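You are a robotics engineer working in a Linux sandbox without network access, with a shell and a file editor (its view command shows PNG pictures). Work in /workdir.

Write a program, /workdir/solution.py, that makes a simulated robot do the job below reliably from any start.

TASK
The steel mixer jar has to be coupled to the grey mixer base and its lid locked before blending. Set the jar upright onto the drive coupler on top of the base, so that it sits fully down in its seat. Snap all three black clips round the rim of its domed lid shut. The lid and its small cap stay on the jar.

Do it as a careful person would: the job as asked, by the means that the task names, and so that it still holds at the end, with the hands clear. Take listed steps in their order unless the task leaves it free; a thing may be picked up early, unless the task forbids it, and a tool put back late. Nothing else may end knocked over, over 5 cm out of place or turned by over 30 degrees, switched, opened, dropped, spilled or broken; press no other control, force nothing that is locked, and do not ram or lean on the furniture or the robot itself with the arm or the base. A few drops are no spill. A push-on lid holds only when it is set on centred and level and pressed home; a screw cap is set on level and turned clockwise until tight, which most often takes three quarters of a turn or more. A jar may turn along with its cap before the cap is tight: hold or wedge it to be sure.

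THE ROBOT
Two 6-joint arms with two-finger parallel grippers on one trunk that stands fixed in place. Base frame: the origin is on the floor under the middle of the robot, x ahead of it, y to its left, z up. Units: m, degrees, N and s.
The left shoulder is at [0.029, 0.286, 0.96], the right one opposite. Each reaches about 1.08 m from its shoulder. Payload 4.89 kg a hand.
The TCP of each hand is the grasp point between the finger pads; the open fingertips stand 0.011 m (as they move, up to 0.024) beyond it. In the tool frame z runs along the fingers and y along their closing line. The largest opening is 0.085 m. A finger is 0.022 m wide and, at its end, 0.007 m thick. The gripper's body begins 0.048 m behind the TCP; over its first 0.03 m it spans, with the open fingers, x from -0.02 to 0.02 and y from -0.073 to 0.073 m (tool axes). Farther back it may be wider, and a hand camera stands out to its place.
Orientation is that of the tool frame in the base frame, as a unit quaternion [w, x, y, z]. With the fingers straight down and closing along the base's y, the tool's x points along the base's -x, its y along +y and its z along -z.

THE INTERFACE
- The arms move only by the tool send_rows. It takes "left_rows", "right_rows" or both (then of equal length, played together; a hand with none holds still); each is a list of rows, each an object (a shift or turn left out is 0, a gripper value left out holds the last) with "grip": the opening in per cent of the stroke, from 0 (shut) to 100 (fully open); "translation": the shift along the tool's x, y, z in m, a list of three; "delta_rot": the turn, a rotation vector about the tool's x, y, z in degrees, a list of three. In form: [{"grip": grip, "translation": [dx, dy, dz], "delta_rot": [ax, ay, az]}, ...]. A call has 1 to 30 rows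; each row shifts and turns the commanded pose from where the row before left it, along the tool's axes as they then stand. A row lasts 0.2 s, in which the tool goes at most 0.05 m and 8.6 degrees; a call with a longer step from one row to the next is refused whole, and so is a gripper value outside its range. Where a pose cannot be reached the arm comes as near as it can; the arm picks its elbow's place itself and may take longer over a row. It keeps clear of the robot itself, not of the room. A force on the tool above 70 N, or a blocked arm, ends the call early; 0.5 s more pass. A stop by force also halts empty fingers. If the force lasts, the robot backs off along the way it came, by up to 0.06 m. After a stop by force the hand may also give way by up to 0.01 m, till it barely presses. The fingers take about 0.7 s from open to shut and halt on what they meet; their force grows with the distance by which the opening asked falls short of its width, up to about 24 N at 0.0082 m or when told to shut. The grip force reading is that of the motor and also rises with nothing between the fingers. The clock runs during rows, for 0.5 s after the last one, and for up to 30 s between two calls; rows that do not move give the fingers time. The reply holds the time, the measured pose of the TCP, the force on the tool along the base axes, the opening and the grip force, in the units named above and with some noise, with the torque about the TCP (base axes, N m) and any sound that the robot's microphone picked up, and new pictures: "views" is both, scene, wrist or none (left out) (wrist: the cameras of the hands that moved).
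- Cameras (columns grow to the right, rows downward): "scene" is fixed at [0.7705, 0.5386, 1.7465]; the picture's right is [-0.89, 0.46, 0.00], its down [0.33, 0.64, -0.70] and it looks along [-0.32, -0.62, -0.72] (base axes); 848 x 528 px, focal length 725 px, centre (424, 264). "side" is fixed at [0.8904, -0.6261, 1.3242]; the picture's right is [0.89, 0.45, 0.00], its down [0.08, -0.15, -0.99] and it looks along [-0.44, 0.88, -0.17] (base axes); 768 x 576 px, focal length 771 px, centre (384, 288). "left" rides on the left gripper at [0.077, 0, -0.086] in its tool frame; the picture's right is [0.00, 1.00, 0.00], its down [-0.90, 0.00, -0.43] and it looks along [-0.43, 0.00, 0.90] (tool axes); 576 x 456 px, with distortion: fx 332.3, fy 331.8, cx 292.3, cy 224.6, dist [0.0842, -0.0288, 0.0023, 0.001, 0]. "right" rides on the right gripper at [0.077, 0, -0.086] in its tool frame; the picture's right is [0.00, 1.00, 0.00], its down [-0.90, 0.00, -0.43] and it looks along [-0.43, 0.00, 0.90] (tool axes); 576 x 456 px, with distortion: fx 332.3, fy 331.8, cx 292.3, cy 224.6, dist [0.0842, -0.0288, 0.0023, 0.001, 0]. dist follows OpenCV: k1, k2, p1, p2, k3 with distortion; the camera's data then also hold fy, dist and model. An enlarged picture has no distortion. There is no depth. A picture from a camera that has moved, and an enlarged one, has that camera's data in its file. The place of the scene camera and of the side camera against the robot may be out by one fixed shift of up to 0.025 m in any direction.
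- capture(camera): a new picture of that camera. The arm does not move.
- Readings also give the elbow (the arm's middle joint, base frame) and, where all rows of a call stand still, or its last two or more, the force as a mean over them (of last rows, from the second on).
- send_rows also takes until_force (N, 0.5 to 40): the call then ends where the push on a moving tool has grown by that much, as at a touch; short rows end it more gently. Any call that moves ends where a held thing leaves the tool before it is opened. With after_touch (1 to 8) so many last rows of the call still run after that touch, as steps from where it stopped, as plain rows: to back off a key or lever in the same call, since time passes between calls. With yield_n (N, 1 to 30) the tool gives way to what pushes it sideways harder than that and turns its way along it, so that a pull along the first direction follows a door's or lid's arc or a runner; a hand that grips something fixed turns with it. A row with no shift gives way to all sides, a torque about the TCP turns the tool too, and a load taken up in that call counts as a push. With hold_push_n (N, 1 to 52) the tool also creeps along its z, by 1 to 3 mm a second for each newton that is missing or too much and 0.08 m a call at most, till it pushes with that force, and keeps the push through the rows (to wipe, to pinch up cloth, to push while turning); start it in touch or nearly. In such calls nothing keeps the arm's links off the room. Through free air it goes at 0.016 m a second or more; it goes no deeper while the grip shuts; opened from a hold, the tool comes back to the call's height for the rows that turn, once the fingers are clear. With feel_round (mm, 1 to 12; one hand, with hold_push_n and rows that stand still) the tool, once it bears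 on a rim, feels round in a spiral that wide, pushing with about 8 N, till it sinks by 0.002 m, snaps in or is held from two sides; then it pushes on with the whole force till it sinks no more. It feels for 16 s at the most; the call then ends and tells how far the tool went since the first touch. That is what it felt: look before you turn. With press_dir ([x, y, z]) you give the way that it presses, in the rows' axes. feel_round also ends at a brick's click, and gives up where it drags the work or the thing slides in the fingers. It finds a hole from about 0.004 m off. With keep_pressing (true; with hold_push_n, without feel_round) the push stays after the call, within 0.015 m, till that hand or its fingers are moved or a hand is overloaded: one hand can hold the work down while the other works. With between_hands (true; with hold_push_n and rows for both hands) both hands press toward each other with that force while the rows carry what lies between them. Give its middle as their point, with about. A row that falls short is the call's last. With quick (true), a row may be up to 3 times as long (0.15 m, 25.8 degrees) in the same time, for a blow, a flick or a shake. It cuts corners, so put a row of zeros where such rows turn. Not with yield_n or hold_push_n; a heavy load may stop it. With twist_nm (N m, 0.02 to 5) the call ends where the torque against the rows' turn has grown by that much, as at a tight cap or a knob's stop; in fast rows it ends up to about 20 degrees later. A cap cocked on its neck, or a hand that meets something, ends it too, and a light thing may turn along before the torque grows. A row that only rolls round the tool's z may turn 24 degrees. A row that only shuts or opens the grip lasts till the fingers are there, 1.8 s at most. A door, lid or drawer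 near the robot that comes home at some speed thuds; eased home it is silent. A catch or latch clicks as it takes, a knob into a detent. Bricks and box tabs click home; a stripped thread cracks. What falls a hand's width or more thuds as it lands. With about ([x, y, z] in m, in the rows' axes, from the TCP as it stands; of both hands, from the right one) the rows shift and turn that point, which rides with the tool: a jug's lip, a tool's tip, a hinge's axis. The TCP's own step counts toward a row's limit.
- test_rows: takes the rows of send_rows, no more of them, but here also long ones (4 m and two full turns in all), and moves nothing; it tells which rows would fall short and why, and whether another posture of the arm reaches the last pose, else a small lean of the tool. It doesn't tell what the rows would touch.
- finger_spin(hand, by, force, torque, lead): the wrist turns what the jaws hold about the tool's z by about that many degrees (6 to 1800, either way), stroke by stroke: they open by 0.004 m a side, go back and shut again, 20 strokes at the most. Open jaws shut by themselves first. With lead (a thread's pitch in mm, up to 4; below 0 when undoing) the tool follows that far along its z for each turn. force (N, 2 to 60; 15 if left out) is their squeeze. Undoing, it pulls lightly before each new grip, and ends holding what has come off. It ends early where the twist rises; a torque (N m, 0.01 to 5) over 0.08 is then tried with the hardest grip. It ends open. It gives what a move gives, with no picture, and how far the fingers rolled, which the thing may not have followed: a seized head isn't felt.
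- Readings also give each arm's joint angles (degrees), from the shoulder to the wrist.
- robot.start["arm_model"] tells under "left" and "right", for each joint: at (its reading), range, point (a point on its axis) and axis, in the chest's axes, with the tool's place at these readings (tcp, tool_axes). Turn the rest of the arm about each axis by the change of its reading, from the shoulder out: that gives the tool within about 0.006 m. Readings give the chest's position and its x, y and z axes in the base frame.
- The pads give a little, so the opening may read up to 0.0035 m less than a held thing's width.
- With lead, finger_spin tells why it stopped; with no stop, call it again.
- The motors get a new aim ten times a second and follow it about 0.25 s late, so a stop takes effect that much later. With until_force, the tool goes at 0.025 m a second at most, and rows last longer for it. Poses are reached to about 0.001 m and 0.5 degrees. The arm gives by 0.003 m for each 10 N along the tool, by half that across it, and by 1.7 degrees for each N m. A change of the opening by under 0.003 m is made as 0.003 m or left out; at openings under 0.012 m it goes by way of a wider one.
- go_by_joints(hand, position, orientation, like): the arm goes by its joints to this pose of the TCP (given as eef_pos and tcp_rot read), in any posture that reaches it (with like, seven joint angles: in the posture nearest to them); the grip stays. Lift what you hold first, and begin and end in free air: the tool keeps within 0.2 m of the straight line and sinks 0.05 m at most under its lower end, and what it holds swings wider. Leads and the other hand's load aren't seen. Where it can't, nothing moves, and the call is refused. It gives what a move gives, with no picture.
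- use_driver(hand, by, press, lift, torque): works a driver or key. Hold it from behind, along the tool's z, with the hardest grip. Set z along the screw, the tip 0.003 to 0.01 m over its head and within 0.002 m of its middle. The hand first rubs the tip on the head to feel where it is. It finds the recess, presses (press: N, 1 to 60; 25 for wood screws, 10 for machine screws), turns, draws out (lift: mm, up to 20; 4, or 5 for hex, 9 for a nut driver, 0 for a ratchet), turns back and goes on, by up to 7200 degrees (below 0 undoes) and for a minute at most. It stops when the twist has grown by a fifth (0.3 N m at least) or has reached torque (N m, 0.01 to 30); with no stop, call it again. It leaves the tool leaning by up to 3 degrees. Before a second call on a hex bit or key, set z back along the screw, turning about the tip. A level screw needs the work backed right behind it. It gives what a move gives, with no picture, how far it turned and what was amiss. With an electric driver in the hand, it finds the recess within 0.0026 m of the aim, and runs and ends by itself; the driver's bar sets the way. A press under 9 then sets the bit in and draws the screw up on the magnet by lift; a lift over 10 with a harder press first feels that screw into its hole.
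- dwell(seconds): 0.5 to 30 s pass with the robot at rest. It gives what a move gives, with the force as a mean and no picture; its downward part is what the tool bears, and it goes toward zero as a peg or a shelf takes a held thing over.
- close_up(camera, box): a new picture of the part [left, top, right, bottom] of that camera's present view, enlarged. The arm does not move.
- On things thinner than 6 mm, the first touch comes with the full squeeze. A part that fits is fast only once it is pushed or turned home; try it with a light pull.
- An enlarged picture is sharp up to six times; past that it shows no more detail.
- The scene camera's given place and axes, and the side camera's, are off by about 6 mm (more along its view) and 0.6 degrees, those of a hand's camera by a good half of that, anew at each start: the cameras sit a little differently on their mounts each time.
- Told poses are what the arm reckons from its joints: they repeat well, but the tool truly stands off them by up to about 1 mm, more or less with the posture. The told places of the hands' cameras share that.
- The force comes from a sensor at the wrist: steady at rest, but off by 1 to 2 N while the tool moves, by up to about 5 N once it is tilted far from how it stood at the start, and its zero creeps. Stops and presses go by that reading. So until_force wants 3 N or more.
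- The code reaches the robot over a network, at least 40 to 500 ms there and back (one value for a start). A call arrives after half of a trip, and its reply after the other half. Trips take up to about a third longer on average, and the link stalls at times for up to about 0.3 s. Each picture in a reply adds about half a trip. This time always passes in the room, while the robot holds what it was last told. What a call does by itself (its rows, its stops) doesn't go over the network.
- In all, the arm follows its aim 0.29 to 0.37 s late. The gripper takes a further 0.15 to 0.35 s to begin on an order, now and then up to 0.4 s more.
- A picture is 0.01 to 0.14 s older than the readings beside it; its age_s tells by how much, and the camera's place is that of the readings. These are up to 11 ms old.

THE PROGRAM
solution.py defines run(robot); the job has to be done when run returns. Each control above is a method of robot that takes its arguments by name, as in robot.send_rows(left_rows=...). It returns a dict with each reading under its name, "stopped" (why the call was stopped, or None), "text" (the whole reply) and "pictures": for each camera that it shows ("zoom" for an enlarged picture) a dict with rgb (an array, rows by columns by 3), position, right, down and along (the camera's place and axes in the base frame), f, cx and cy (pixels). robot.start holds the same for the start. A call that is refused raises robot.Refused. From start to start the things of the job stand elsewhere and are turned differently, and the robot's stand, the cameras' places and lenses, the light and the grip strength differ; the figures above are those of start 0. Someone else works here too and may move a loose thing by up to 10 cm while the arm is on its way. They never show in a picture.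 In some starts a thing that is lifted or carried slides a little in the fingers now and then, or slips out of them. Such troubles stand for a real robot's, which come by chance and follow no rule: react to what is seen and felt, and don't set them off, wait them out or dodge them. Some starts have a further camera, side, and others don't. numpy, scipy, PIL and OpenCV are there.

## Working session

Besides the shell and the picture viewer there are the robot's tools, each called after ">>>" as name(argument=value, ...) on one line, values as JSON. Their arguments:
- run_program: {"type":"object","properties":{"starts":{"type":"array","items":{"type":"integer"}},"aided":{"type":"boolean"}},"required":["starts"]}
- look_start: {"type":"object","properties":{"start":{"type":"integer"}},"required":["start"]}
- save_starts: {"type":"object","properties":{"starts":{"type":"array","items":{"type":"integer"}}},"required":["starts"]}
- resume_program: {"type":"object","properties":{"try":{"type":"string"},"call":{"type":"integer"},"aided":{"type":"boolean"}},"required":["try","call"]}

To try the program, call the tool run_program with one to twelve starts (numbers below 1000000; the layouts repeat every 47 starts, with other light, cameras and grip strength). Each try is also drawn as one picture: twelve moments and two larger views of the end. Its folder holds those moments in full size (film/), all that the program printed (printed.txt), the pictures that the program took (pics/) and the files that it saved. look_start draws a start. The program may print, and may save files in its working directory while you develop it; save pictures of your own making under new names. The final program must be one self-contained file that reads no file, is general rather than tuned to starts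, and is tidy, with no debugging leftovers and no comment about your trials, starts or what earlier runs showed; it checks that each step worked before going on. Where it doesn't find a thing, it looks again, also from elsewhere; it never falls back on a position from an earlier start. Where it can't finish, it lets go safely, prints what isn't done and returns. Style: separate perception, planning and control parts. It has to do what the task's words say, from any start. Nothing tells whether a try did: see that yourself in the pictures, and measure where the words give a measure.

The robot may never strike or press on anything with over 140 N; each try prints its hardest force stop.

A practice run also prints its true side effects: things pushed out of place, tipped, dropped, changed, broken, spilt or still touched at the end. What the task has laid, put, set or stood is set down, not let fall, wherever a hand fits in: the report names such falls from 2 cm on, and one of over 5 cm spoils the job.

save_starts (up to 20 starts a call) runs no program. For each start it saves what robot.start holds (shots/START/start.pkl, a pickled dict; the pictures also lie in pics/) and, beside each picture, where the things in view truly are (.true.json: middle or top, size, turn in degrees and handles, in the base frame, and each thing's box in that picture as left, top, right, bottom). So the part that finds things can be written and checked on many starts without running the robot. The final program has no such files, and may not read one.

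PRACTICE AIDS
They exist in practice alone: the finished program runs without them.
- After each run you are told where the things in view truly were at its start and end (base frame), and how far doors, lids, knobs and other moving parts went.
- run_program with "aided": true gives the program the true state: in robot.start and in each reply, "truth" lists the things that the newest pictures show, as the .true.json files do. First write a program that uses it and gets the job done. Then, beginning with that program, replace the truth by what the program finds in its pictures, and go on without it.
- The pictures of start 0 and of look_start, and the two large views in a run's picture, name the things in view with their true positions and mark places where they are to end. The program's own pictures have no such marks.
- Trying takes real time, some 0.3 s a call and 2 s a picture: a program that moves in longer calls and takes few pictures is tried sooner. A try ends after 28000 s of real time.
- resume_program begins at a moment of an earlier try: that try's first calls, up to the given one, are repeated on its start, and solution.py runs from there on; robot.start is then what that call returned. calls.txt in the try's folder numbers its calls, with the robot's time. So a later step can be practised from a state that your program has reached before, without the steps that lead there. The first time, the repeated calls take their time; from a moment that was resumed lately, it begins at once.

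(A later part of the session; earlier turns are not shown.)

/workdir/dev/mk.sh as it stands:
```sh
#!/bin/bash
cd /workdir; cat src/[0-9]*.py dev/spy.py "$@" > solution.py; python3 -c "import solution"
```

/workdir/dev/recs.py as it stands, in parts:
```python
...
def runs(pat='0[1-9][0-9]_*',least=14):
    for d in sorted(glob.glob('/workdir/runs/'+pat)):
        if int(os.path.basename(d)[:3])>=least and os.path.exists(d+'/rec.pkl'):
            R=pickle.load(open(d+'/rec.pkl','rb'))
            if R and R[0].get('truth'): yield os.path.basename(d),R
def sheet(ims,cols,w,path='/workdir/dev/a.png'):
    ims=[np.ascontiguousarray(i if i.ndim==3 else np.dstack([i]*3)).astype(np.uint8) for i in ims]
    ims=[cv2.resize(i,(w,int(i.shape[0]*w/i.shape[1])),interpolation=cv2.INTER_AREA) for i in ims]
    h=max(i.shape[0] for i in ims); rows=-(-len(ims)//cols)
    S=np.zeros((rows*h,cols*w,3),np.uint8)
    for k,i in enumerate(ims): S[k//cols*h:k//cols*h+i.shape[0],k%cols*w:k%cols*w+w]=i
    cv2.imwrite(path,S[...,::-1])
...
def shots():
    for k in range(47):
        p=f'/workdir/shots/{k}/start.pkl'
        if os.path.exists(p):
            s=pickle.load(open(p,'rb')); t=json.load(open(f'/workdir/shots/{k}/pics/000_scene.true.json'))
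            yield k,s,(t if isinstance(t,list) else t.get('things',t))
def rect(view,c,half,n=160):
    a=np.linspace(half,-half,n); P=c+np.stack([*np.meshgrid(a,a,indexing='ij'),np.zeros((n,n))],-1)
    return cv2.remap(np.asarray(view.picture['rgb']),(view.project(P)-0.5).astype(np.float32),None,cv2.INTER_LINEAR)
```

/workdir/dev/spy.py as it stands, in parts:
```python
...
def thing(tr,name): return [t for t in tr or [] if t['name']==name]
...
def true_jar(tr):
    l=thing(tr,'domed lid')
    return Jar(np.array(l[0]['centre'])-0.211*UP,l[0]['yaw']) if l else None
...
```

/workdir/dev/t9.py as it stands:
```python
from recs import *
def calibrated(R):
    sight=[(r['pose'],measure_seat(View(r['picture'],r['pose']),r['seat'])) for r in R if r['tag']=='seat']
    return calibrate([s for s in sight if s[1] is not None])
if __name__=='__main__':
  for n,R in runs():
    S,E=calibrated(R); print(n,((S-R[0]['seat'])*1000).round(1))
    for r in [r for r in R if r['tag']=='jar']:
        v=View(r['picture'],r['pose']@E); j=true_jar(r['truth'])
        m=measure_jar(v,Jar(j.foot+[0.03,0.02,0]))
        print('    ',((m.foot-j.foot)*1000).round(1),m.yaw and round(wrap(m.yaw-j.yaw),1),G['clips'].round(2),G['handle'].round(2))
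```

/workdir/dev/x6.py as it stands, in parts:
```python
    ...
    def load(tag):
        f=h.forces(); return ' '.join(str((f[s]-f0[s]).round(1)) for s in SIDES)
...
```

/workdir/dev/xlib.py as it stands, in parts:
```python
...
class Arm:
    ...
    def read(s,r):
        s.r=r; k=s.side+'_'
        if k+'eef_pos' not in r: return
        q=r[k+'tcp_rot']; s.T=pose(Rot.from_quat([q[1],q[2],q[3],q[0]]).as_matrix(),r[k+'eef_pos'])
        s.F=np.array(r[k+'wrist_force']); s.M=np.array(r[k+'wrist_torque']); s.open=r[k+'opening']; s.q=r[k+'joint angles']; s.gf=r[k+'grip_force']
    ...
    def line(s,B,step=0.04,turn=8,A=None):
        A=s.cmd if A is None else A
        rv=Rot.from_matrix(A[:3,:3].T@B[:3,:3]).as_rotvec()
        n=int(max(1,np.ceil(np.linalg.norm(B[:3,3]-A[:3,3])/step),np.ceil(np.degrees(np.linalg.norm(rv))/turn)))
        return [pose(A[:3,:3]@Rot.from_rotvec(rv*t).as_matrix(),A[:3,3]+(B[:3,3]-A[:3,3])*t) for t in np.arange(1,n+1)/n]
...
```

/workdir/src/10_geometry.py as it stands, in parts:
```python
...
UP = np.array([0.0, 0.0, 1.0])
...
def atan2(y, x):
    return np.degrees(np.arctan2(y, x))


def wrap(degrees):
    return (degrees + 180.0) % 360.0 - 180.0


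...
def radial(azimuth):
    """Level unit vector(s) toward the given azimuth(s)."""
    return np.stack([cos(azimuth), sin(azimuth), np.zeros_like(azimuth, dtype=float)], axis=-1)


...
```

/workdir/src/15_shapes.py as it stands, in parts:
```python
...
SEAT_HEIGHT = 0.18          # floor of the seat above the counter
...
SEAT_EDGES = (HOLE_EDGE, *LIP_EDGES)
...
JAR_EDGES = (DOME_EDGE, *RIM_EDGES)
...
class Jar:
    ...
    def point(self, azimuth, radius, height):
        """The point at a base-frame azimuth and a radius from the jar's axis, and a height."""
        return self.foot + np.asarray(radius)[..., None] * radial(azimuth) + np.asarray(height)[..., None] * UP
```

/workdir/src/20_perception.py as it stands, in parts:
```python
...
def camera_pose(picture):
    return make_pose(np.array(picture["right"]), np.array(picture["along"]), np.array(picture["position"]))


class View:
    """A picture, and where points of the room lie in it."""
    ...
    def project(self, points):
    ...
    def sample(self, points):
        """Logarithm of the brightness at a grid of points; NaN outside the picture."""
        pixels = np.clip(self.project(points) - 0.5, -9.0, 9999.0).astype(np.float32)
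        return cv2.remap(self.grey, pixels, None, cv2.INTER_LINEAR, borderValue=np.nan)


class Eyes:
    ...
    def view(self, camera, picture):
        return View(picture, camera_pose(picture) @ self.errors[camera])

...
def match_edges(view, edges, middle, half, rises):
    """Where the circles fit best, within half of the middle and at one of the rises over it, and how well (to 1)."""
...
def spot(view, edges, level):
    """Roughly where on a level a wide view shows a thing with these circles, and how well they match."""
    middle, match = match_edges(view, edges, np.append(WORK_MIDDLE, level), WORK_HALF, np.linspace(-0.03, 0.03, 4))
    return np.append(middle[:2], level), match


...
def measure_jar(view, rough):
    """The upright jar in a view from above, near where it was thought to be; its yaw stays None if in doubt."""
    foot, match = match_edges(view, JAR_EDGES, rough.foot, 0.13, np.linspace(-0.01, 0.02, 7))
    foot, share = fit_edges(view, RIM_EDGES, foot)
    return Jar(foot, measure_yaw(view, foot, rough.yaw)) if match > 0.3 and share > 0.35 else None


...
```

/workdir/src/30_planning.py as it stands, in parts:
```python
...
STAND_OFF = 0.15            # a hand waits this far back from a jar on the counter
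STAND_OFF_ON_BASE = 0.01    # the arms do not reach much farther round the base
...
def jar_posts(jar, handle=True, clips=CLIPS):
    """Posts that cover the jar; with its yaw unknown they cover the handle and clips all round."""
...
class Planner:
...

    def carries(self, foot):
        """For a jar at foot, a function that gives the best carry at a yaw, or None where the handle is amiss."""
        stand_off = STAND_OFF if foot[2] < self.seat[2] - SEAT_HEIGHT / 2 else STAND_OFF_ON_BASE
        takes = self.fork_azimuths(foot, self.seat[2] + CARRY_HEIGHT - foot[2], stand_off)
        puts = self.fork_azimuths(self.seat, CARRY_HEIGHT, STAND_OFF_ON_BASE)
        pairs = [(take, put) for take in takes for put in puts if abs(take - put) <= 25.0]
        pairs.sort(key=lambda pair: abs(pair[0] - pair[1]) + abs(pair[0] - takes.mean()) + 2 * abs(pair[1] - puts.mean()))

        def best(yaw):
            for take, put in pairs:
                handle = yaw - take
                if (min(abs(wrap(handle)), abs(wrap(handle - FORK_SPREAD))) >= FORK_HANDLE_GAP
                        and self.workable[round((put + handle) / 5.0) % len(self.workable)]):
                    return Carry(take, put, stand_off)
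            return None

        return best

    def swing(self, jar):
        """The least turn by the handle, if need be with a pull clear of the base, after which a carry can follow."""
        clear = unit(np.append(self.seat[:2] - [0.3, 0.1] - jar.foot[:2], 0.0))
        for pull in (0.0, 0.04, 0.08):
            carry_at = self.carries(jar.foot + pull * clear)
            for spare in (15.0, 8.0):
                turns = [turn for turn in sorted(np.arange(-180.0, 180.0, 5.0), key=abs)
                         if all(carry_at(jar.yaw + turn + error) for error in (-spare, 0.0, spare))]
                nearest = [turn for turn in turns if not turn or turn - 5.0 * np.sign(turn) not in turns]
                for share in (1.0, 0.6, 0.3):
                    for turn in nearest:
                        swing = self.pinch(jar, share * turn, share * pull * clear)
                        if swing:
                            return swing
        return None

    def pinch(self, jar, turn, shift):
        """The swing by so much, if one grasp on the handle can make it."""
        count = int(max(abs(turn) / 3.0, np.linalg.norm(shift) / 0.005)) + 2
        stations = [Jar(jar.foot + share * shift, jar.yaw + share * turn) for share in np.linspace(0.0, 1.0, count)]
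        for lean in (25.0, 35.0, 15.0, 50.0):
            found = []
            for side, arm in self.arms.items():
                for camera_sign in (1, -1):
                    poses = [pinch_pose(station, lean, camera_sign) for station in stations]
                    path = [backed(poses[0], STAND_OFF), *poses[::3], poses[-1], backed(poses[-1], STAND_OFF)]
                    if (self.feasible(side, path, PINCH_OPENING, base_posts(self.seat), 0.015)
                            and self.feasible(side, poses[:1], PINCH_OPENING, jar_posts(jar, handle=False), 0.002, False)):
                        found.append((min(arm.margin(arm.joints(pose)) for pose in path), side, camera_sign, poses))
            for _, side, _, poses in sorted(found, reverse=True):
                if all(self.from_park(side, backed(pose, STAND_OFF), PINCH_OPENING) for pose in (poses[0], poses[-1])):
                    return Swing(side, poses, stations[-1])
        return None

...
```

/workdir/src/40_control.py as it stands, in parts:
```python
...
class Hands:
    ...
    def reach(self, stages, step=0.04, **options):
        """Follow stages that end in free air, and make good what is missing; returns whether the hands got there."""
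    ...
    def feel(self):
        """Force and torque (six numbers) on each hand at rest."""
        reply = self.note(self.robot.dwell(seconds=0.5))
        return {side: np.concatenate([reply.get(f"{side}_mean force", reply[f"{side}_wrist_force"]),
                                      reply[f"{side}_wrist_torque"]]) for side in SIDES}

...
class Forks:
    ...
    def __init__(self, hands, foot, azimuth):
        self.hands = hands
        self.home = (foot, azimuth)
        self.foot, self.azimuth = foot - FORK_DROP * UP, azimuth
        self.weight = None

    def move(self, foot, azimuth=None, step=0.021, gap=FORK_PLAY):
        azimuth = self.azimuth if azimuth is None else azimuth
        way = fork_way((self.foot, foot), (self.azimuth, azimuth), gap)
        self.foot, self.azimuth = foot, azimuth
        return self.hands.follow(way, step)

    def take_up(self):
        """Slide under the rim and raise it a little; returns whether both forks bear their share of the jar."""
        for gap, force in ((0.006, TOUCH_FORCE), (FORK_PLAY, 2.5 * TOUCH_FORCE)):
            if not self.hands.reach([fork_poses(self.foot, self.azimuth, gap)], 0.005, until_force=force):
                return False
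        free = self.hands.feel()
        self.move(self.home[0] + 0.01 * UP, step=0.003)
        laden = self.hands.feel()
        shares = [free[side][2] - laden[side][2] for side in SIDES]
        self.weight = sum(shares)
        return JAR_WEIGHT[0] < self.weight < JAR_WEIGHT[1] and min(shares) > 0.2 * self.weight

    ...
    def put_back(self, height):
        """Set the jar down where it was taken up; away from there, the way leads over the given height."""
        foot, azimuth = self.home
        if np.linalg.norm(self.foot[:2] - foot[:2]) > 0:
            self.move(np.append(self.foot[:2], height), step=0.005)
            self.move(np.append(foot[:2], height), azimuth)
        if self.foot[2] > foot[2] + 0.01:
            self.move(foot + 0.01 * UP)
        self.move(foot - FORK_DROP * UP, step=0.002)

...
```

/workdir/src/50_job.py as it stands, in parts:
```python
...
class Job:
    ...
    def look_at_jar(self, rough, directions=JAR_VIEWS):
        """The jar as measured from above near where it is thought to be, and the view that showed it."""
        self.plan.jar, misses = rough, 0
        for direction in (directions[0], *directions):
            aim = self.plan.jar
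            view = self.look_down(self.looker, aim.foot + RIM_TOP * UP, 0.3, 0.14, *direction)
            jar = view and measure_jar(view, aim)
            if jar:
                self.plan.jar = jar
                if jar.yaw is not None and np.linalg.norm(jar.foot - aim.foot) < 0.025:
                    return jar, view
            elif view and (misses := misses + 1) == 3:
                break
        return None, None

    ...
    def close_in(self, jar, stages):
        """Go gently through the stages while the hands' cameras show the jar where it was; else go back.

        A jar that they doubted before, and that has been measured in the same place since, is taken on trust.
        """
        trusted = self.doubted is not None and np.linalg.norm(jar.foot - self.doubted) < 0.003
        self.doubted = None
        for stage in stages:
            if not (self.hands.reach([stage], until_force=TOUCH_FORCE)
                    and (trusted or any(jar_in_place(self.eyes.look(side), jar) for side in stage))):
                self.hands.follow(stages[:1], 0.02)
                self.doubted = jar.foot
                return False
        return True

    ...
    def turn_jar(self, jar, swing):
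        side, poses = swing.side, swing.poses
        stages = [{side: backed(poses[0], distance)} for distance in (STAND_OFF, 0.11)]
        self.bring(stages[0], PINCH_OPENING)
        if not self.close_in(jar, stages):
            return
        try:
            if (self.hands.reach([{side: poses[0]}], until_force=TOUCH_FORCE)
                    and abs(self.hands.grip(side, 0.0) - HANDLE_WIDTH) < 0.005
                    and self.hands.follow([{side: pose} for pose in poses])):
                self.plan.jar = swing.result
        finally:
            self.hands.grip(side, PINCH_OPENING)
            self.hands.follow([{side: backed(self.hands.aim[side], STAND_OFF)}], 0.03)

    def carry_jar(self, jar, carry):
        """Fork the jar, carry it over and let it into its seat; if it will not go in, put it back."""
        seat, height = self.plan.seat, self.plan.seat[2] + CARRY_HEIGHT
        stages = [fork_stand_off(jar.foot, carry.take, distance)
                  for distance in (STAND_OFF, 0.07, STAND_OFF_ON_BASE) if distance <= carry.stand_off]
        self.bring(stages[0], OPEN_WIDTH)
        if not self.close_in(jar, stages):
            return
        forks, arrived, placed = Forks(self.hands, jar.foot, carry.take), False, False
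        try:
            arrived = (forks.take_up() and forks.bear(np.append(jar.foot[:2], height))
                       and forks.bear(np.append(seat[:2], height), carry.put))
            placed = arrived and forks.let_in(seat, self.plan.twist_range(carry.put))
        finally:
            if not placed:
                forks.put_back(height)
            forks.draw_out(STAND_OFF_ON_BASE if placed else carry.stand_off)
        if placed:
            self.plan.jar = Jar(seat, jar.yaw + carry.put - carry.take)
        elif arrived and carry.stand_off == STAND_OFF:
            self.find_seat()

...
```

```bash
cd /workdir && python3 - <<'EOF'
def sub(f,a,b):
    s=open(f).read(); assert s.count(a)==1,(f,a,s.count(a)); open(f,'w').write(s.replace(a,b))
sub('src/50_job.py','jar = view and measure_jar(view, aim)','jar = view and measure_jar(view, Jar(aim.foot, rough.yaw))')
sub('src/50_job.py','''                self.doubted = jar.foot
''','''                self.doubted, self.plan.jar = jar.foot, Jar(jar.foot)
''')
sub('src/50_job.py','''            return
        try:
            if (self.hands.reach([{side: poses[0]}]''','''            return
        self.plan.jar = Jar(jar.foot)
        try:
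            if (self.hands.reach([{side: poses[0]}]''')
sub('src/40_control.py','''        foot, azimuth = self.home
''','''        foot, azimuth = self.home
        if self.weight is None:
            return
''')
sub('src/40_control.py','''        free = self.hands.feel()
        self.move(''','''        free, self.weight = self.hands.feel(), 0.0
        self.move(''')
sub('src/40_control.py','''        self.weight = None
''','''        self.weight = None      # till the forks have been raised
''')
sub('src/30_planning.py','''        stand_off = STAND_OFF if foot[2] < self.seat[2] - SEAT_HEIGHT / 2 else STAND_OFF_ON_BASE
''','''        stand_off = STAND_OFF if self.on_counter(foot) else STAND_OFF_ON_BASE
''')
sub('src/30_planning.py','''    def carries(self, foot):''','''    def on_counter(self, foot):
        return foot[2] < self.seat[2] - SEAT_HEIGHT / 2

    def carries(self, foot):''')
sub('src/30_planning.py','for pull in (0.0, 0.04, 0.08):','for pull in (0.0, 0.04, 0.08) if self.on_counter(jar.foot) else (0.0,):')
sub('src/30_planning.py','''        pairs.sort(key=lambda pair: abs(pair[0] - pair[1]) + abs(pair[0] - takes.mean()) + 2 * abs(pair[1] - puts.mean()))
''','''        pairs.sort(key=lambda pair: np.abs(pair[0] - pair[1]) + np.abs(np.subtract(pair, middles)) @ (1.0, 2.0))
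''') if 0 else None
sub('src/30_planning.py','''        pairs = [(take, put) for take in takes for put in puts if abs(take - put) <= 25.0]
        pairs.sort(key=lambda pair: abs(pair[0] - pair[1]) + abs(pair[0] - takes.mean()) + 2 * abs(pair[1] - puts.mean()))

        def best(yaw):
            for take, put in pairs:''','''        options = sorted((abs(take - put) + abs(take - takes.mean()) + 2 * abs(put - puts.mean()), take, put)
                         for take in takes for put in puts if abs(take - put) <= 25.0)

        def best(yaw):
            for _, take, put in options:''')
sub('src/30_planning.py','''        for lean in (25.0, 35.0, 15.0, 50.0):''','''        body = jar_posts(jar, handle=False)
        for lean in (25.0, 35.0, 15.0, 50.0):''')
sub('src/30_planning.py','PINCH_OPENING, jar_posts(jar, handle=False), 0.002, False)','PINCH_OPENING, body, 0.002, pads=False)')
sub('src/50_job.py','elif arrived and carry.stand_off == STAND_OFF:','elif arrived and self.plan.on_counter(jar.foot):')
EOF
bash dev/mk.sh; awk 'length>120{print FILENAME": "FNR}' src/*.py
```

```text
(no output)
```

>>> run_program(starts=[10,11,12,13])

```text
start 10: the program ran to its end; ended at 177 s after 69 calls; force stops 0; side effects: none; picture: runs/016_start10/film.png
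truly, at the start (base frame, m): steel mixer jar middle [0.487, -0.229, 0.986], turned 5.0 degrees; mixer jar seat top [0.8, 0.15, 1.08], turned -90.0 degrees; lid clip middle [0.396, -0.202, 1.094], turned to 95.0 degrees (shut 0.0, open 95.0); lid clip middle [0.487, -0.309, 1.094], turned to 95.0 degrees (shut 0.0, open 95.0); lid clip middle [0.532, -0.179, 1.094], turned to 95.0 degrees (shut 0.0, open 95.0); small feed cap middle [0.471, -0.23, 1.165], turned 5.0 degrees; domed lid middle [0.471, -0.23, 1.111], turned 5.0 degrees; overload reset button middle [0.746, 0.089, 1.032], slid to -0.0 (shut 0.0, open 0.003); speed dial middle [0.712, 0.103, 0.97], turned to 0.0 degrees (shut 0.0, open 120.0)
truly, at the end (base frame, m): steel mixer jar middle [0.817, 0.152, 1.166], turned 11.0 degrees; mixer jar seat top [0.8, 0.15, 1.08], turned -90.0 degrees; lid clip middle [0.724, 0.17, 1.259], turned to -0.0 degrees (shut 0.0, open 95.0); lid clip middle [0.825, 0.072, 1.259], turned to -0.0 degrees (shut 0.0, open 95.0); lid clip middle [0.858, 0.206, 1.259], turned to -0.0 degrees (shut 0.0, open 95.0)
truly, parts that move: lid clip turns from 0 (shut) to 95 (open) degrees: 95 at the start, 95 to 95 on the way, 95 at the end; lid clip turns from 0 (shut) to 95 (open) degrees: 95 at the start, 95 to 95 on the way, 95 at the end; lid clip turns from 0 (shut) to 95 (open) degrees: 95 at the start, 95 to 95 on the way, 95 at the end; overload reset button slides from 0 (shut) to 3 (open) mm: -0 at the start, -0 to -0 on the way, -0 at the end; speed dial turns from 0 (shut) to 120 (open) degrees: 0 at the start, 0 to 0 on the way, -0 at the end; drive coupler turns from 0 (shut) to 360 (open) degrees: -0 at the start, -21.5 to -0 on the way, -21.2 at the end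; lid clip turns from 0 (shut) to 95 (open) degrees: 95 at the start, 95 to 95 on the way, 95 at the end; lid clip turns from 0 (shut) to 95 (open) degrees: 95 at the start, 95 to 95 on the way, 95 at the end
0 spot_seat 0.54; 0 spot_jar 0.44 [ 448.9 -228.7  900. ] None; 0 calibrate [ 800.2  149.5 1080.7]; 0 measure_jar 0.60 [ 471.  -230.7  899.9] 5.5; 62 take_up 90.0 True 10.0; 81 missed 118; 94 let_in True [ 1.  -1.5]; 0 measure_jar 0.68 [ 802.8  147.7 1080.3] 10.0; 0 measure_jar 0.66 [ 803.1  147.7 1080.1] 10.5; 0 open_clips set();

start 11: the program ran to its end; ended at 250 s after 91 calls; force stops 0; side effects: none; picture: runs/016_start11/film.png
truly, at the start (base frame, m): steel mixer jar middle [0.432, -0.165, 0.986], turned 114.0 degrees; mixer jar seat top [0.7, 0.15, 1.08], turned -90.0 degrees; lid clip middle [0.437, -0.259, 1.094], turned to 95.0 degrees (shut 0.0, open 95.0); lid clip middle [0.508, -0.138, 1.094], turned to 95.0 degrees (shut 0.0, open 95.0); lid clip middle [0.37, -0.137, 1.094], turned to 95.0 degrees (shut 0.0, open 95.0); small feed cap middle [0.439, -0.179, 1.165], turned 114.0 degrees; domed lid middle [0.439, -0.179, 1.111], turned 114.0 degrees; overload reset button middle [0.645, 0.089, 1.032], slid to -0.0 (shut 0.0, open 0.003); speed dial middle [0.612, 0.103, 0.97], turned to 0.0 degrees (shut 0.0, open 120.0); drive coupler middle [0.7, 0.15, 1.075], turned to -0.0 degrees (shut 0.0, open 360.0); small glass middle [0.615, -0.025, 0.931], turned -90.0 degrees; peeled garlic clove middle [0.597, -0.126, 0.912], turned -167.0 degrees; mixer grinder middle [0.7, 0.15, 0.998], turned -90.0 degrees; peeled garlic clove middle [0.612, -0.113, 0.913], turned 144.0 degrees
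truly, at the end (base frame, m): steel mixer jar middle [0.686, 0.155, 1.166], turned 155.0 degrees; mixer jar seat top [0.7, 0.15, 1.08], turned -90.0 degrees; lid clip middle [0.751, 0.086, 1.259], turned to -0.0 degrees (shut 0.0, open 95.0); lid clip middle [0.726, 0.225, 1.259], turned to -0.0 degrees (shut 0.0, open 95.0); lid clip middle [0.621, 0.135, 1.259], turned to -0.0 degrees (shut 0.0, open 95.0)
truly, parts that move: lid clip turns from 0 (shut) to 95 (open) degrees: 95 at the start, 95 to 95 on the way, 95 at the end; lid clip turns from 0 (shut) to 95 (open) degrees: 95 at the start, 95 to 95 on the way, 95 at the end; lid clip turns from 0 (shut) to 95 (open) degrees: 95 at the start, 95 to 95 on the way, 95 at the end; overload reset button slides from 0 (shut) to 3 (open) mm: -0 at the start, -0 to -0 on the way, -0 at the end; speed dial turns from 0 (shut) to 120 (open) degrees: 0 at the start, 0 to 0 on the way, 0 at the end; drive coupler turns from 0 (shut) to 360 (open) degrees: -0 at the start, -0 to 13.3 on the way, 13.3 at the end; lid clip turns from 0 (shut) to 95 (open) degrees: 95 at the start, 95 to 95 on the way, 95 at the end; lid clip turns from 0 (shut) to 95 (open) degrees: 95 at the start, 95 to 95 on the way, 95 at the end
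0 spot_seat 0.62; 0 spot_jar 0.43 [ 450.  -192.2  900. ] None; 0 calibrate [ 700.   150.  1079.6]; 0 measure_jar 0.67 [ 438.4 -178.8  898.8] 114.0; 0 jar_in_place NO 0.16 [-10.  23.   4.]; 51 turn_jar left 40; 0 measure_jar 0.65 [ 438.7 -179.3  899. ] 114.0; 88 turn_jar left 40; 0 measure_jar 0.68 [ 437.6 -180.4  898.9] 152.5; 124 take_up 92.5 True 7.7; 153 let_in True [0. 0.]; 0 measure_jar 0.67 [ 700.7  148.1 1078.7] 154.5; 0 measure_jar 0.65 [ 700.8  147.9 1078.8] 154.5; 0 open_clips set();

start 12: the program ran to its end; ended at 249 s after 102 calls; force stops 0; side effects: none; picture: runs/016_start12/film.png
truly, at the start (base frame, m): steel mixer jar middle [0.479, 0.061, 0.986], turned 95.0 degrees; mixer jar seat top [0.8, 0.2, 1.08], turned -90.0 degrees; lid clip middle [0.451, -0.03, 1.094], turned to 95.0 degrees (shut 0.0, open 95.0); lid clip middle [0.559, 0.061, 1.094], turned to 95.0 degrees (shut 0.0, open 95.0); lid clip middle [0.429, 0.107, 1.094], turned to 95.0 degrees (shut 0.0, open 95.0); small feed cap middle [0.48, 0.045, 1.165], turned 95.0 degrees; domed lid middle [0.48, 0.045, 1.111], turned 95.0 degrees
truly, at the end (base frame, m): steel mixer jar middle [0.785, 0.206, 1.166], turned 156.0 degrees; mixer jar seat top [0.8, 0.2, 1.08], turned -90.0 degrees; lid clip middle [0.851, 0.138, 1.259], turned to -0.0 degrees (shut 0.0, open 95.0); lid clip middle [0.824, 0.277, 1.259], turned to -0.0 degrees (shut 0.0, open 95.0); lid clip middle [0.72, 0.185, 1.259], turned to -0.0 degrees (shut 0.0, open 95.0)
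truly, parts that move: lid clip turns from 0 (shut) to 95 (open) degrees: 95 at the start, 95 to 95 on the way, 95 at the end; lid clip turns from 0 (shut) to 95 (open) degrees: 95 at the start, 95 to 95 on the way, 95 at the end; lid clip turns from 0 (shut) to 95 (open) degrees: 95 at the start, 95 to 95 on the way, 95 at the end; drive coupler turns from 0 (shut) to 360 (open) degrees: -0 at the start, -0 to 2.3 on the way, 2 at the end; overload reset button slides from 0 (shut) to 3 (open) mm: -0 at the start, -0 to -0 on the way, -0 at the end; speed dial turns from 0 (shut) to 120 (open) degrees: 0 at the start, 0 to 0 on the way, 0 at the end; top drawer slides from 0 (shut) to 475 (open) mm: 0 at the start, 0 to 0 on the way, 0 at the end; lid clip turns from 0 (shut) to 95 (open) degrees: 95 at the start, 95 to 95 on the way, 95 at the end
0 spot_seat 0.66; 0 spot_jar 0.46 [464.6  34.2 900. ] None; 0 calibrate [ 800.2  200.8 1081.5]; 0 measure_jar 0.59 [480.6  45.3 900.4] 95.0; 0 jar_in_place NO 0.16 [-1. 27.  4.]; 50 turn_jar left 50; 0 measure_jar 0.57 [480.4  45.2 900.6] 95.0; 80 turn_jar left 50; 0 measure_jar 0.57 [480.1  43.9 900.6] 144.0; 115 take_up 82.5 True 9.9; 134 missed -59; 148 let_in True [-1.   1.5]; 0 measure_jar 0.69 [ 800.4  200.3 1080.8] 156.0; 0 measure_jar 0.70 [ 800.9  200.2 1080.8] 156.0; 0 open_clips set();

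start 13: the program ran to its end; ended at 186 s after 74 calls; force stops 0; side effects: none; picture: runs/016_start13/film.png
truly, at the start (base frame, m): steel mixer jar middle [0.46, -0.21, 0.986], turned 24.0 degrees; mixer jar seat top [0.75, 0.15, 1.08], turned -90.0 degrees; lid clip middle [0.365, -0.213, 1.094], turned to 95.0 degrees (shut 0.0, open 95.0); lid clip middle [0.485, -0.286, 1.094], turned to 95.0 degrees (shut 0.0, open 95.0); lid clip middle [0.488, -0.149, 1.094], turned to 95.0 degrees (shut 0.0, open 95.0); small feed cap middle [0.445, -0.217, 1.165], turned 24.0 degrees; domed lid middle [0.445, -0.217, 1.111], turned 24.0 degrees; overload reset button middle [0.695, 0.089, 1.032], slid to -0.0 (shut 0.0, open 0.003); oil bottle cap middle [0.77, -0.515, 1.113], turned -80.0 degrees; speed dial middle [0.662, 0.103, 0.97], turned to 0.0 degrees (shut 0.0, open 120.0); drive coupler middle [0.75, 0.15, 1.075], turned to -0.0 degrees (shut 0.0, open 360.0); lemon juice jug middle [0.665, -0.405, 0.94], turned 110.0 degrees; small glass middle [0.665, -0.025, 0.931], turned -90.0 degrees
truly, at the end (base frame, m): steel mixer jar middle [0.764, 0.157, 1.166], turned 26.0 degrees; mixer jar seat top [0.75, 0.15, 1.08], turned -90.0 degrees; lid clip middle [0.67, 0.149, 1.259], turned to -0.0 degrees (shut 0.0, open 95.0); lid clip middle [0.794, 0.082, 1.259], turned to -0.0 degrees (shut 0.0, open 95.0); lid clip middle [0.789, 0.22, 1.259], turned to -0.0 degrees (shut 0.0, open 95.0)
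truly, parts that move: lid clip turns from 0 (shut) to 95 (open) degrees: 95 at the start, 95 to 95 on the way, 95 at the end; lid clip turns from 0 (shut) to 95 (open) degrees: 95 at the start, 95 to 95 on the way, 95 at the end; lid clip turns from 0 (shut) to 95 (open) degrees: 95 at the start, 95 to 95 on the way, 95 at the end; overload reset button slides from 0 (shut) to 3 (open) mm: -0 at the start, -0 to -0 on the way, -0 at the end; speed dial turns from 0 (shut) to 120 (open) degrees: 0 at the start, 0 to 0 on the way, -0 at the end; drive coupler turns from 0 (shut) to 360 (open) degrees: -0 at the start, -0 to 1.4 on the way, 0.2 at the end; lid clip turns from 0 (shut) to 95 (open) degrees: 95 at the start, 95 to 95 on the way, 95 at the end; lid clip turns from 0 (shut) to 95 (open) degrees: 95 at the start, 95 to 95 on the way, 95 at the end
0 spot_seat 0.67; 0 spot_jar 0.46 [ 453.5 -223.4  900. ] None; 0 calibrate [ 749.8  148.7 1080.9]; 0 measure_jar 0.61 [ 444.8 -217.7  899.7] None; 0 measure_jar 0.57 [ 445.3 -217.9  900. ] None; 0 measure_jar 0.58 [ 446.  -219.7  901.1] 23.0; 69 take_up 92.5 True 9.6; 95 let_in True [0. 0.]; 0 measure_jar 0.68 [ 750.2  148.2 1080.1] 26.5; 0 measure_jar 0.70 [ 751.1  148.3 1080.1] 26.5; 0 open_clips set();
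```

```bash
cd /workdir/dev && cat > t12.py <<'EOF'
from recs import *
def polar(view,c,r0,r1,n=160,m=720,yaw=0):
    az=np.arange(m)*360/m+yaw; r=np.linspace(r1,r0,n)
    P=c+r[:,None,None]*radial(az)[None]
    px=(view.project(P)-0.5).astype(np.float32)
    return cv2.remap(np.asarray(view.picture['rgb']),px,None,cv2.INTER_LINEAR)
R=pickle.load(open('../runs/016_start13/rec.pkl','rb'))
js=[r for r in R if r['tag']=='jar']; A=[]
foot=np.array([445.3,-217.9,900.])/1000
for r in js[1:3]:
    v=View(r['picture'],r['pose']); d=v.place-foot; az=atan2(d[1],d[0])
    a=polar(v,foot+0.1715*UP,0.062,0.087,251,900,az-90); a[[72,115],::8]=(255,0,0); A.append(a)
    A.append(cv2.resize(r['picture']['rgb'],(900,710))[100:600])
for n in (11,12):
    R=pickle.load(open(f'../runs/016_start{n}/rec.pkl','rb'))
    ps=[r for r in R if r['tag']=='place'][:2]
    row=[]
    for r in ps:
        v=View(r['picture'],r['pose']); im=r['picture']['rgb'].copy(); print(r['m'][1],(r['m'][0]-r['jar'][0])*1000)
        for e in JAR_EDGES[1:]:
            for p in v.project(Jar(r['jar'][0]).point(np.arange(0,360.,6),e[0],e[1])): cv2.circle(im,tuple(int(x) for x in p),1,(255,0,0),-1)
        row.append(im)
    A.append(np.hstack(row))
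sheet(A,2,900,'a.png')
EOF
python3 t12.py
```

```text
0.22126842 [-2.4696  1.2348  4.    ]
0.15912342 [-10.0668  23.4892   4.    ]
0.22169502 [-1.2348 -2.4696  0.    ]
0.15829842 [-1.1192 26.8597  4.    ]
```

View /workdir/dev/a.png

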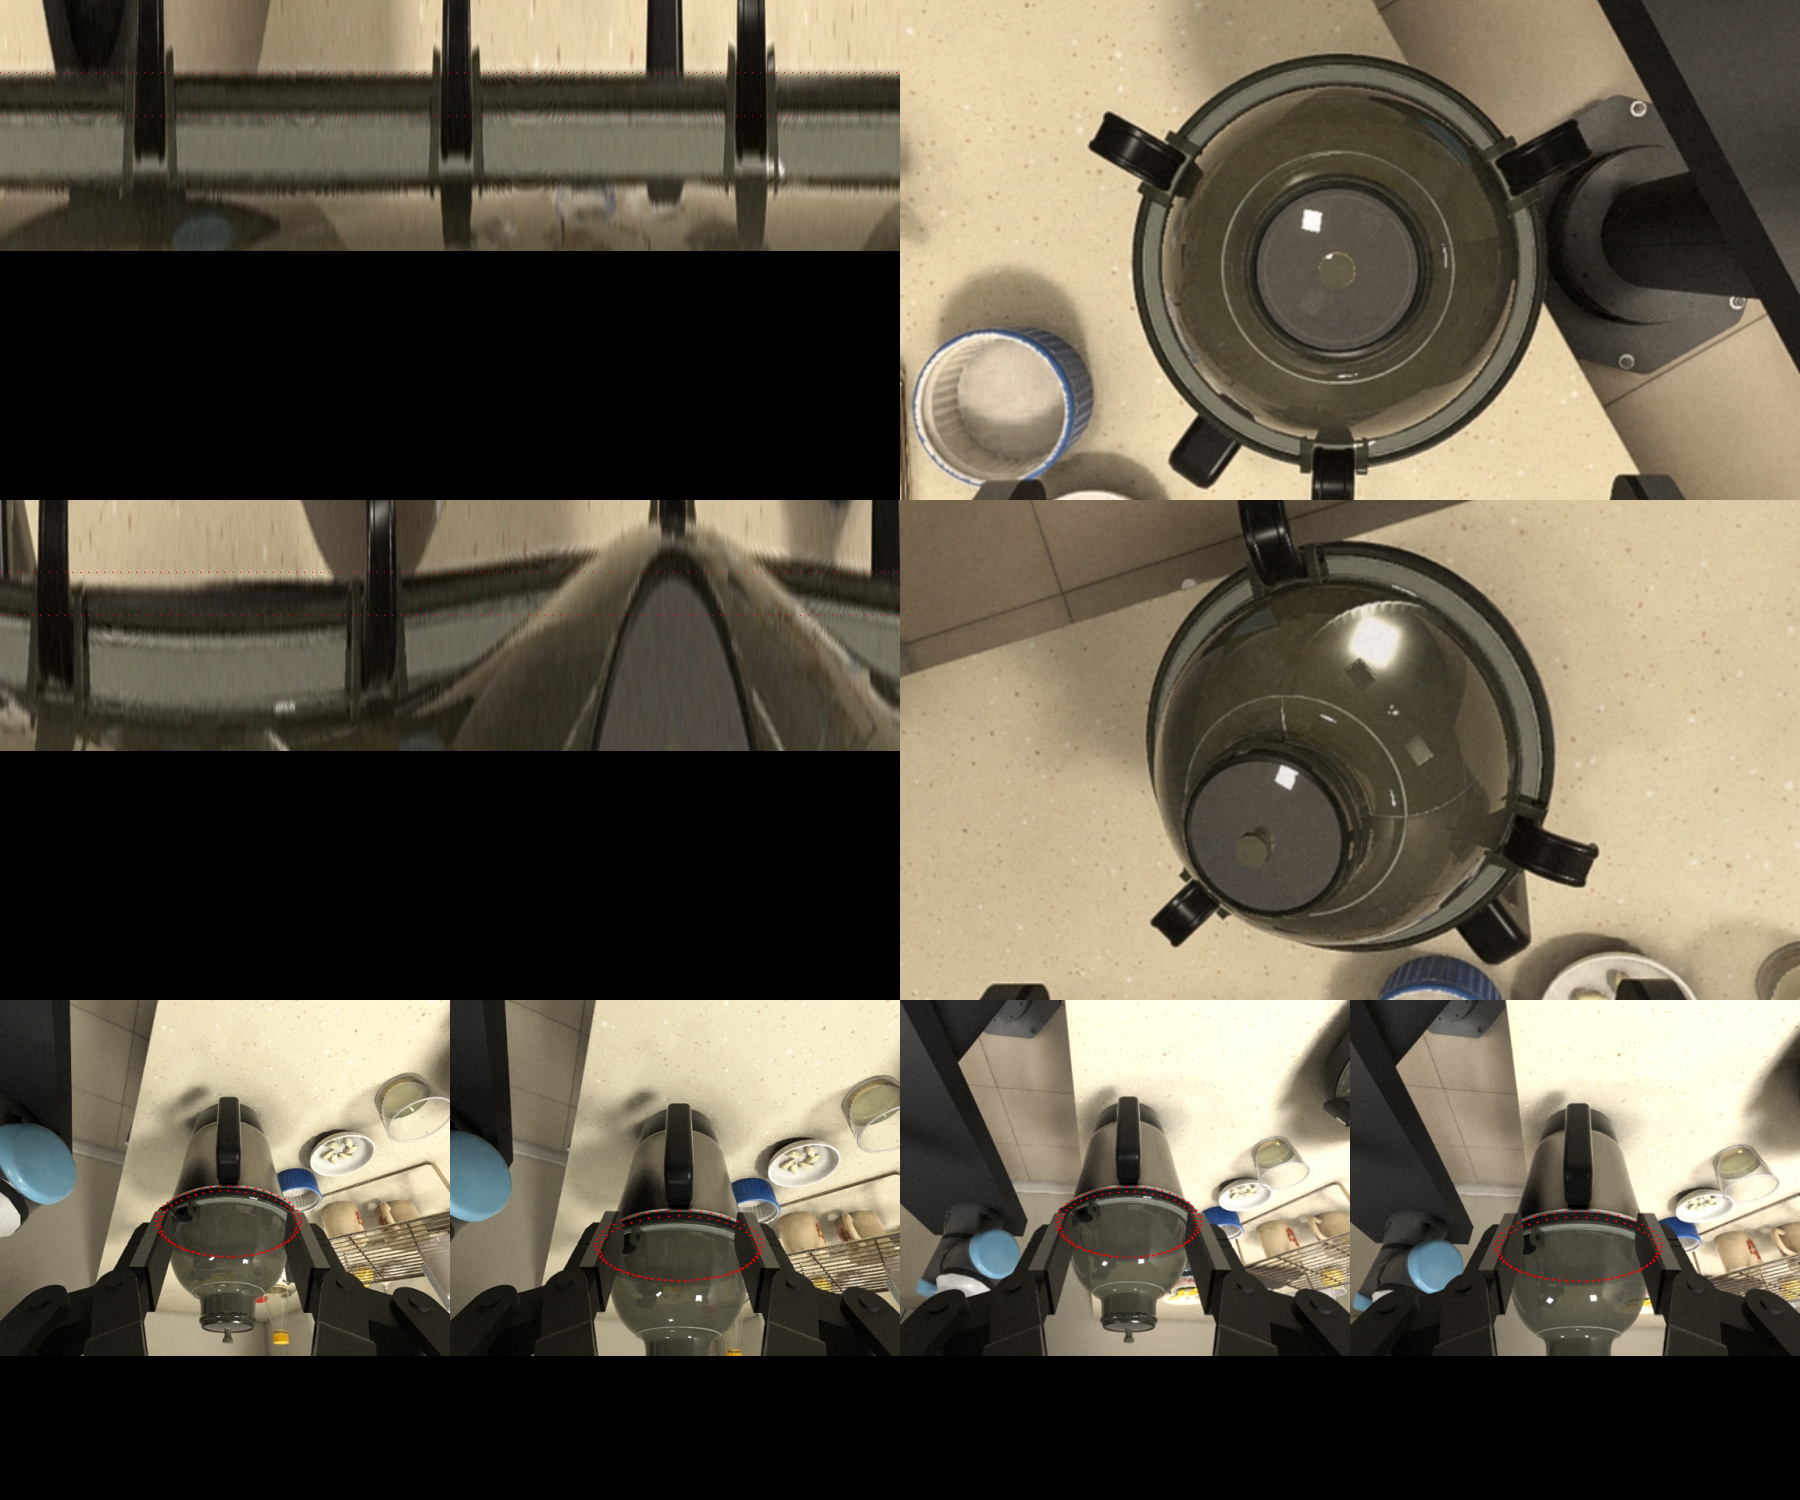

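```bash
cd /workdir/dev && cat > t13.py <<'EOF'
from t9 import *
rs=np.arange(0.060,0.0861,0.0005); zs=np.arange(0.160,0.1901,0.001)
acc={}
for n,R in runs('01[45]*'):
    S,E=calibrated(R); foot=None
    for r in R:
        if r['tag']=='jar':
            v=View(r['picture'],r['pose']@E); j=true_jar(r['truth']); foot=np.append(measure_jar(v,j).foot[:2],j.foot[2])
            if j.foot[2]>1: continue
        elif r['tag']=='place':
            v=View(r['picture'],r['pose']@E)
            if n[-1] in '59' and abs(wrap(atan2(*(v.place-foot)[1::-1])-90))>40: continue
        else: continue
        d=v.place-foot-0.172*UP; el=atan2(d[2],np.hypot(*d[:2])); az=atan2(d[1],d[0])+np.arange(-70,71,2.)
        M=[]
        for z in zs:
            s=v.sample(Jar(foot).point(az[:,None],rs[None],z)); g=np.nan_to_num(np.gradient(s,axis=1)*2); M.append((g/(abs(g)+0.03)).mean(0))
        acc.setdefault('top' if el>70 else 'mid' if el>45 else 'low' if el>20 else 'vlow',[]).append(M)
ims=[]
for k,M in acc.items():
    M=np.mean(M,0); print(k,len(acc[k])); im=np.dstack([np.clip(M,0,1),np.zeros_like(M),np.clip(-M,0,1)])[::-1]*400
    im=cv2.resize(np.clip(im,0,255).astype(np.uint8),(len(rs)*10,len(zs)*20),interpolation=cv2.INTER_NEAREST)
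    for r in (0.065,0.07,0.075,0.08): x=int((r-0.06)/0.0005*10+5); cv2.line(im,(x,0),(x,999),(90,90,90))
    for z in (0.165,0.17,0.175,0.18,0.185): y=int((0.19-z)/0.001*20+10); cv2.line(im,(0,y),(999,y),(90,90,90))
    cv2.putText(im,k,(10,30),0,1,(255,255,255)); ims.append(im)
sheet(ims,4,450,'a.png')
EOF
python3 t13.py
```

```text
top 15
low 32
mid 2
vlow 2
```

View /workdir/dev/a.png

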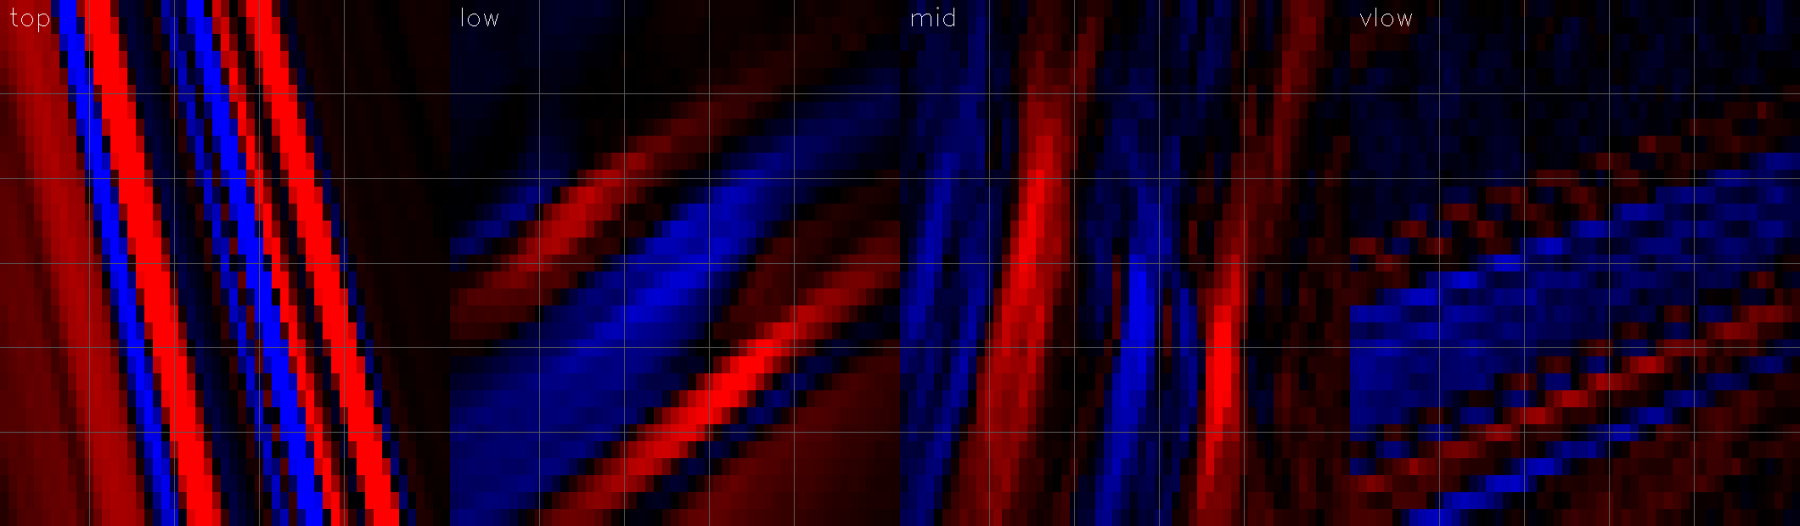

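```bash
cd /workdir && sed -i 's/^DOME_EDGE = .*/DOME_EDGE = (0.0676, 0.179, 1)/; s/^RIM_EDGES = .*/RIM_EDGES = ((0.0743, 0.177, -1), (0.0794, 0.1715, 1))/' src/15_shapes.py && cd dev && cat > t14.py <<'EOF'
from t9 import *
T=[];Tl=[]
for n,R in runs('01[45]*'):
    S,E=calibrated(R); print(n,end=' ')
    for r in R:
        v=View(r['picture'],r['pose']@E)
        if r['tag']=='jar':
            j=true_jar(r['truth']); m=measure_jar(v,j); d=v.place-j.foot-0.17*UP
            (T if np.hypot(*d[:2])<0.04 else Tl).append((m.foot-j.foot-(S-r['seat']))*1000)
        if r['tag']=='place':
            foot=r['jar'][0]
            if abs(wrap(atan2(*(v.place-foot)[1::-1])-90))>40 and n[-1] in '59': v=View(r['picture'],r['pose'])
            m,s=match_edges(v,JAR_EDGES,foot,0.11,(-0.004,0,0.004)); print('%.2f/%.0f'%(s,np.linalg.norm((m-foot)[:2])*1000),end=' ')
    print()
print(np.mean(T,0),np.std(T,0),np.mean(Tl,0),np.std(Tl,0))
for n in (10,11,12,13):
    R=pickle.load(open(f'../runs/016_start{n}/rec.pkl','rb'))
    for r in R:
        v=View(r['picture'],r['pose'])
        if r['tag']=='place':
            foot=r['jar'][0]; m,s=match_edges(v,JAR_EDGES,foot,0.11,(-0.004,0,0.004)); print('%.2f/%.0f'%(s,np.linalg.norm((m-foot)[:2])*1000),end=' ')
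        if r['tag']=='jar' and n==13:
            m=measure_jar(v,Jar(np.array([.445,-.217,.9]))); print(m,end=' ')
    print()
for k,s,t in shots():
    p=s['pictures']['scene']; v=View(p,camera_pose(p)); j=true_jar(t); seat=np.array(thing(t,'mixer jar seat')[0]['top'])
    a,sa=spot(v,SEAT_EDGES,1.08); b,sb=spot(v,JAR_EDGES,0.9); c,sc=spot(v,JAR_EDGES,1.08)
    print('%d: %.2f/%.0f %.2f/%.0f %.2f;'%(k,sa,np.linalg.norm(a-seat)*1000,sb,np.linalg.norm(b-j.foot)*1000,sc),end=' ')
EOF
python3 t14.py
```

```text
014_start1 0.43/4 0.36/1 0.33/0 
014_start2 0.27/0 0.26/1 0.35/4 0.32/1 0.26/1 
014_start4 0.27/2 0.16/6 0.44/1 0.41/1 0.29/3 
014_start6 0.42/0 0.39/0 0.31/0 
015_start0 0.36/4 0.27/8 0.22/6 
015_start3 0.31/4 0.30/5 0.28/4 
015_start5 0.30/3 0.28/2 0.32/3 0.33/2 0.28/5 
015_start7 0.33/2 0.13/10 0.46/3 0.40/1 0.32/1 
015_start8 0.43/1 0.41/1 0.35/1 
015_start9 0.35/5 0.13/8 0.32/2 0.26/2 0.25/5 
[-0.1417  0.083  -0.3692] [0.36   0.3614 0.4797] [ 0.2686 -0.4142 -0.0531] [0.3741 0.3545 0.2016]
0.37/1 0.34/0 0.33/0 
0.26/1 0.17/11 0.44/1 0.45/1 0.36/2 
0.27/1 0.17/6 0.36/3 0.34/3 0.27/2 
Jar(foot=array([ 0.4449, -0.2178,  0.9   ]), yaw=None) Jar(foot=array([ 0.4452, -0.2179,  0.9003]), yaw=None) Jar(foot=array([ 0.4453, -0.2185,  0.9007]), yaw=np.float64(22.0)) 0.39/4 0.34/3 0.26/3 None None 
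0: 0.71/18 0.51/14 0.14; 1: 0.70/10 0.43/4 0.16; 2: 0.68/22 0.37/12 0.17; 3: 0.61/24 0.55/7 0.18; 4: 0.69/7 0.48/10 0.15; 5: 0.64/20 0.41/17 0.19; 6: 0.64/16 0.50/16 0.18; 7: 0.71/13 0.47/8 0.20; 8: 0.58/25 0.47/19 0.15; 9: 0.69/14 0.55/12 0.17; 10: 0.54/16 0.44/28 0.16; 11: 0.62/19 0.44/18 0.14; 12: 0.66/7 0.45/16 0.15; 13: 0.67/14 0.51/586 0.15; 14: 0.58/15 0.47/16 0.13; 15: 0.57/14 0.49/6 0.14; 16: 0.66/6 0.50/9 0.19; 17: 0.64/5 0.45/9 0.19; 18: 0.67/14 0.41/20 0.16; 19: 0.71/15 0.46/16 0.18; 20: 0.65/19 0.53/20 0.20; 21: 0.64/20 0.50/22 0.17; 22: 0.70/9 0.48/7 0.14; 23: 0.65/11 0.39/14 0.16; 24: 0.71/9 0.44/12 0.16; 25: 0.71/12 0.44/12 0.15; 26: 0.71/17 0.44/20 0.16; 27: 0.67/19 0.51/25 0.18; 28: 0.69/7 0.44/6 0.14; 29: 0.65/11 0.47/6 0.28; 
```

```bash
cd /workdir/dev && cat > t15.py <<'EOF'
from recs import *
for k,s,t in shots():
    if k!=13: continue
    p=s['pictures']['scene']; v=View(p,camera_pose(p)); j=true_jar(t); print(v.place)
    m,sc=match_edges(v,JAR_EDGES,np.array([0.65,0,0.9]),0.5,np.linspace(-0.03,0.03,4)); print(m,sc,j)
    im=p['rgb'].copy()
    for q in v.project(Jar(m).point(np.arange(0,360.,6),0.08,0.175)): cv2.circle(im,tuple(int(x) for x in q),2,(255,0,0),-1)
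    sheet([im,rect(v,m+0.175*UP,0.16,400)],2,700,'a.png')
EOF
python3 t15.py
```

```text
[ 0.7981 -0.7084  1.5548]
[0.7428 0.288  0.87  ] 0.50772244 Jar(foot=array([ 0.445, -0.217,  0.9  ]), yaw=24.0)
```

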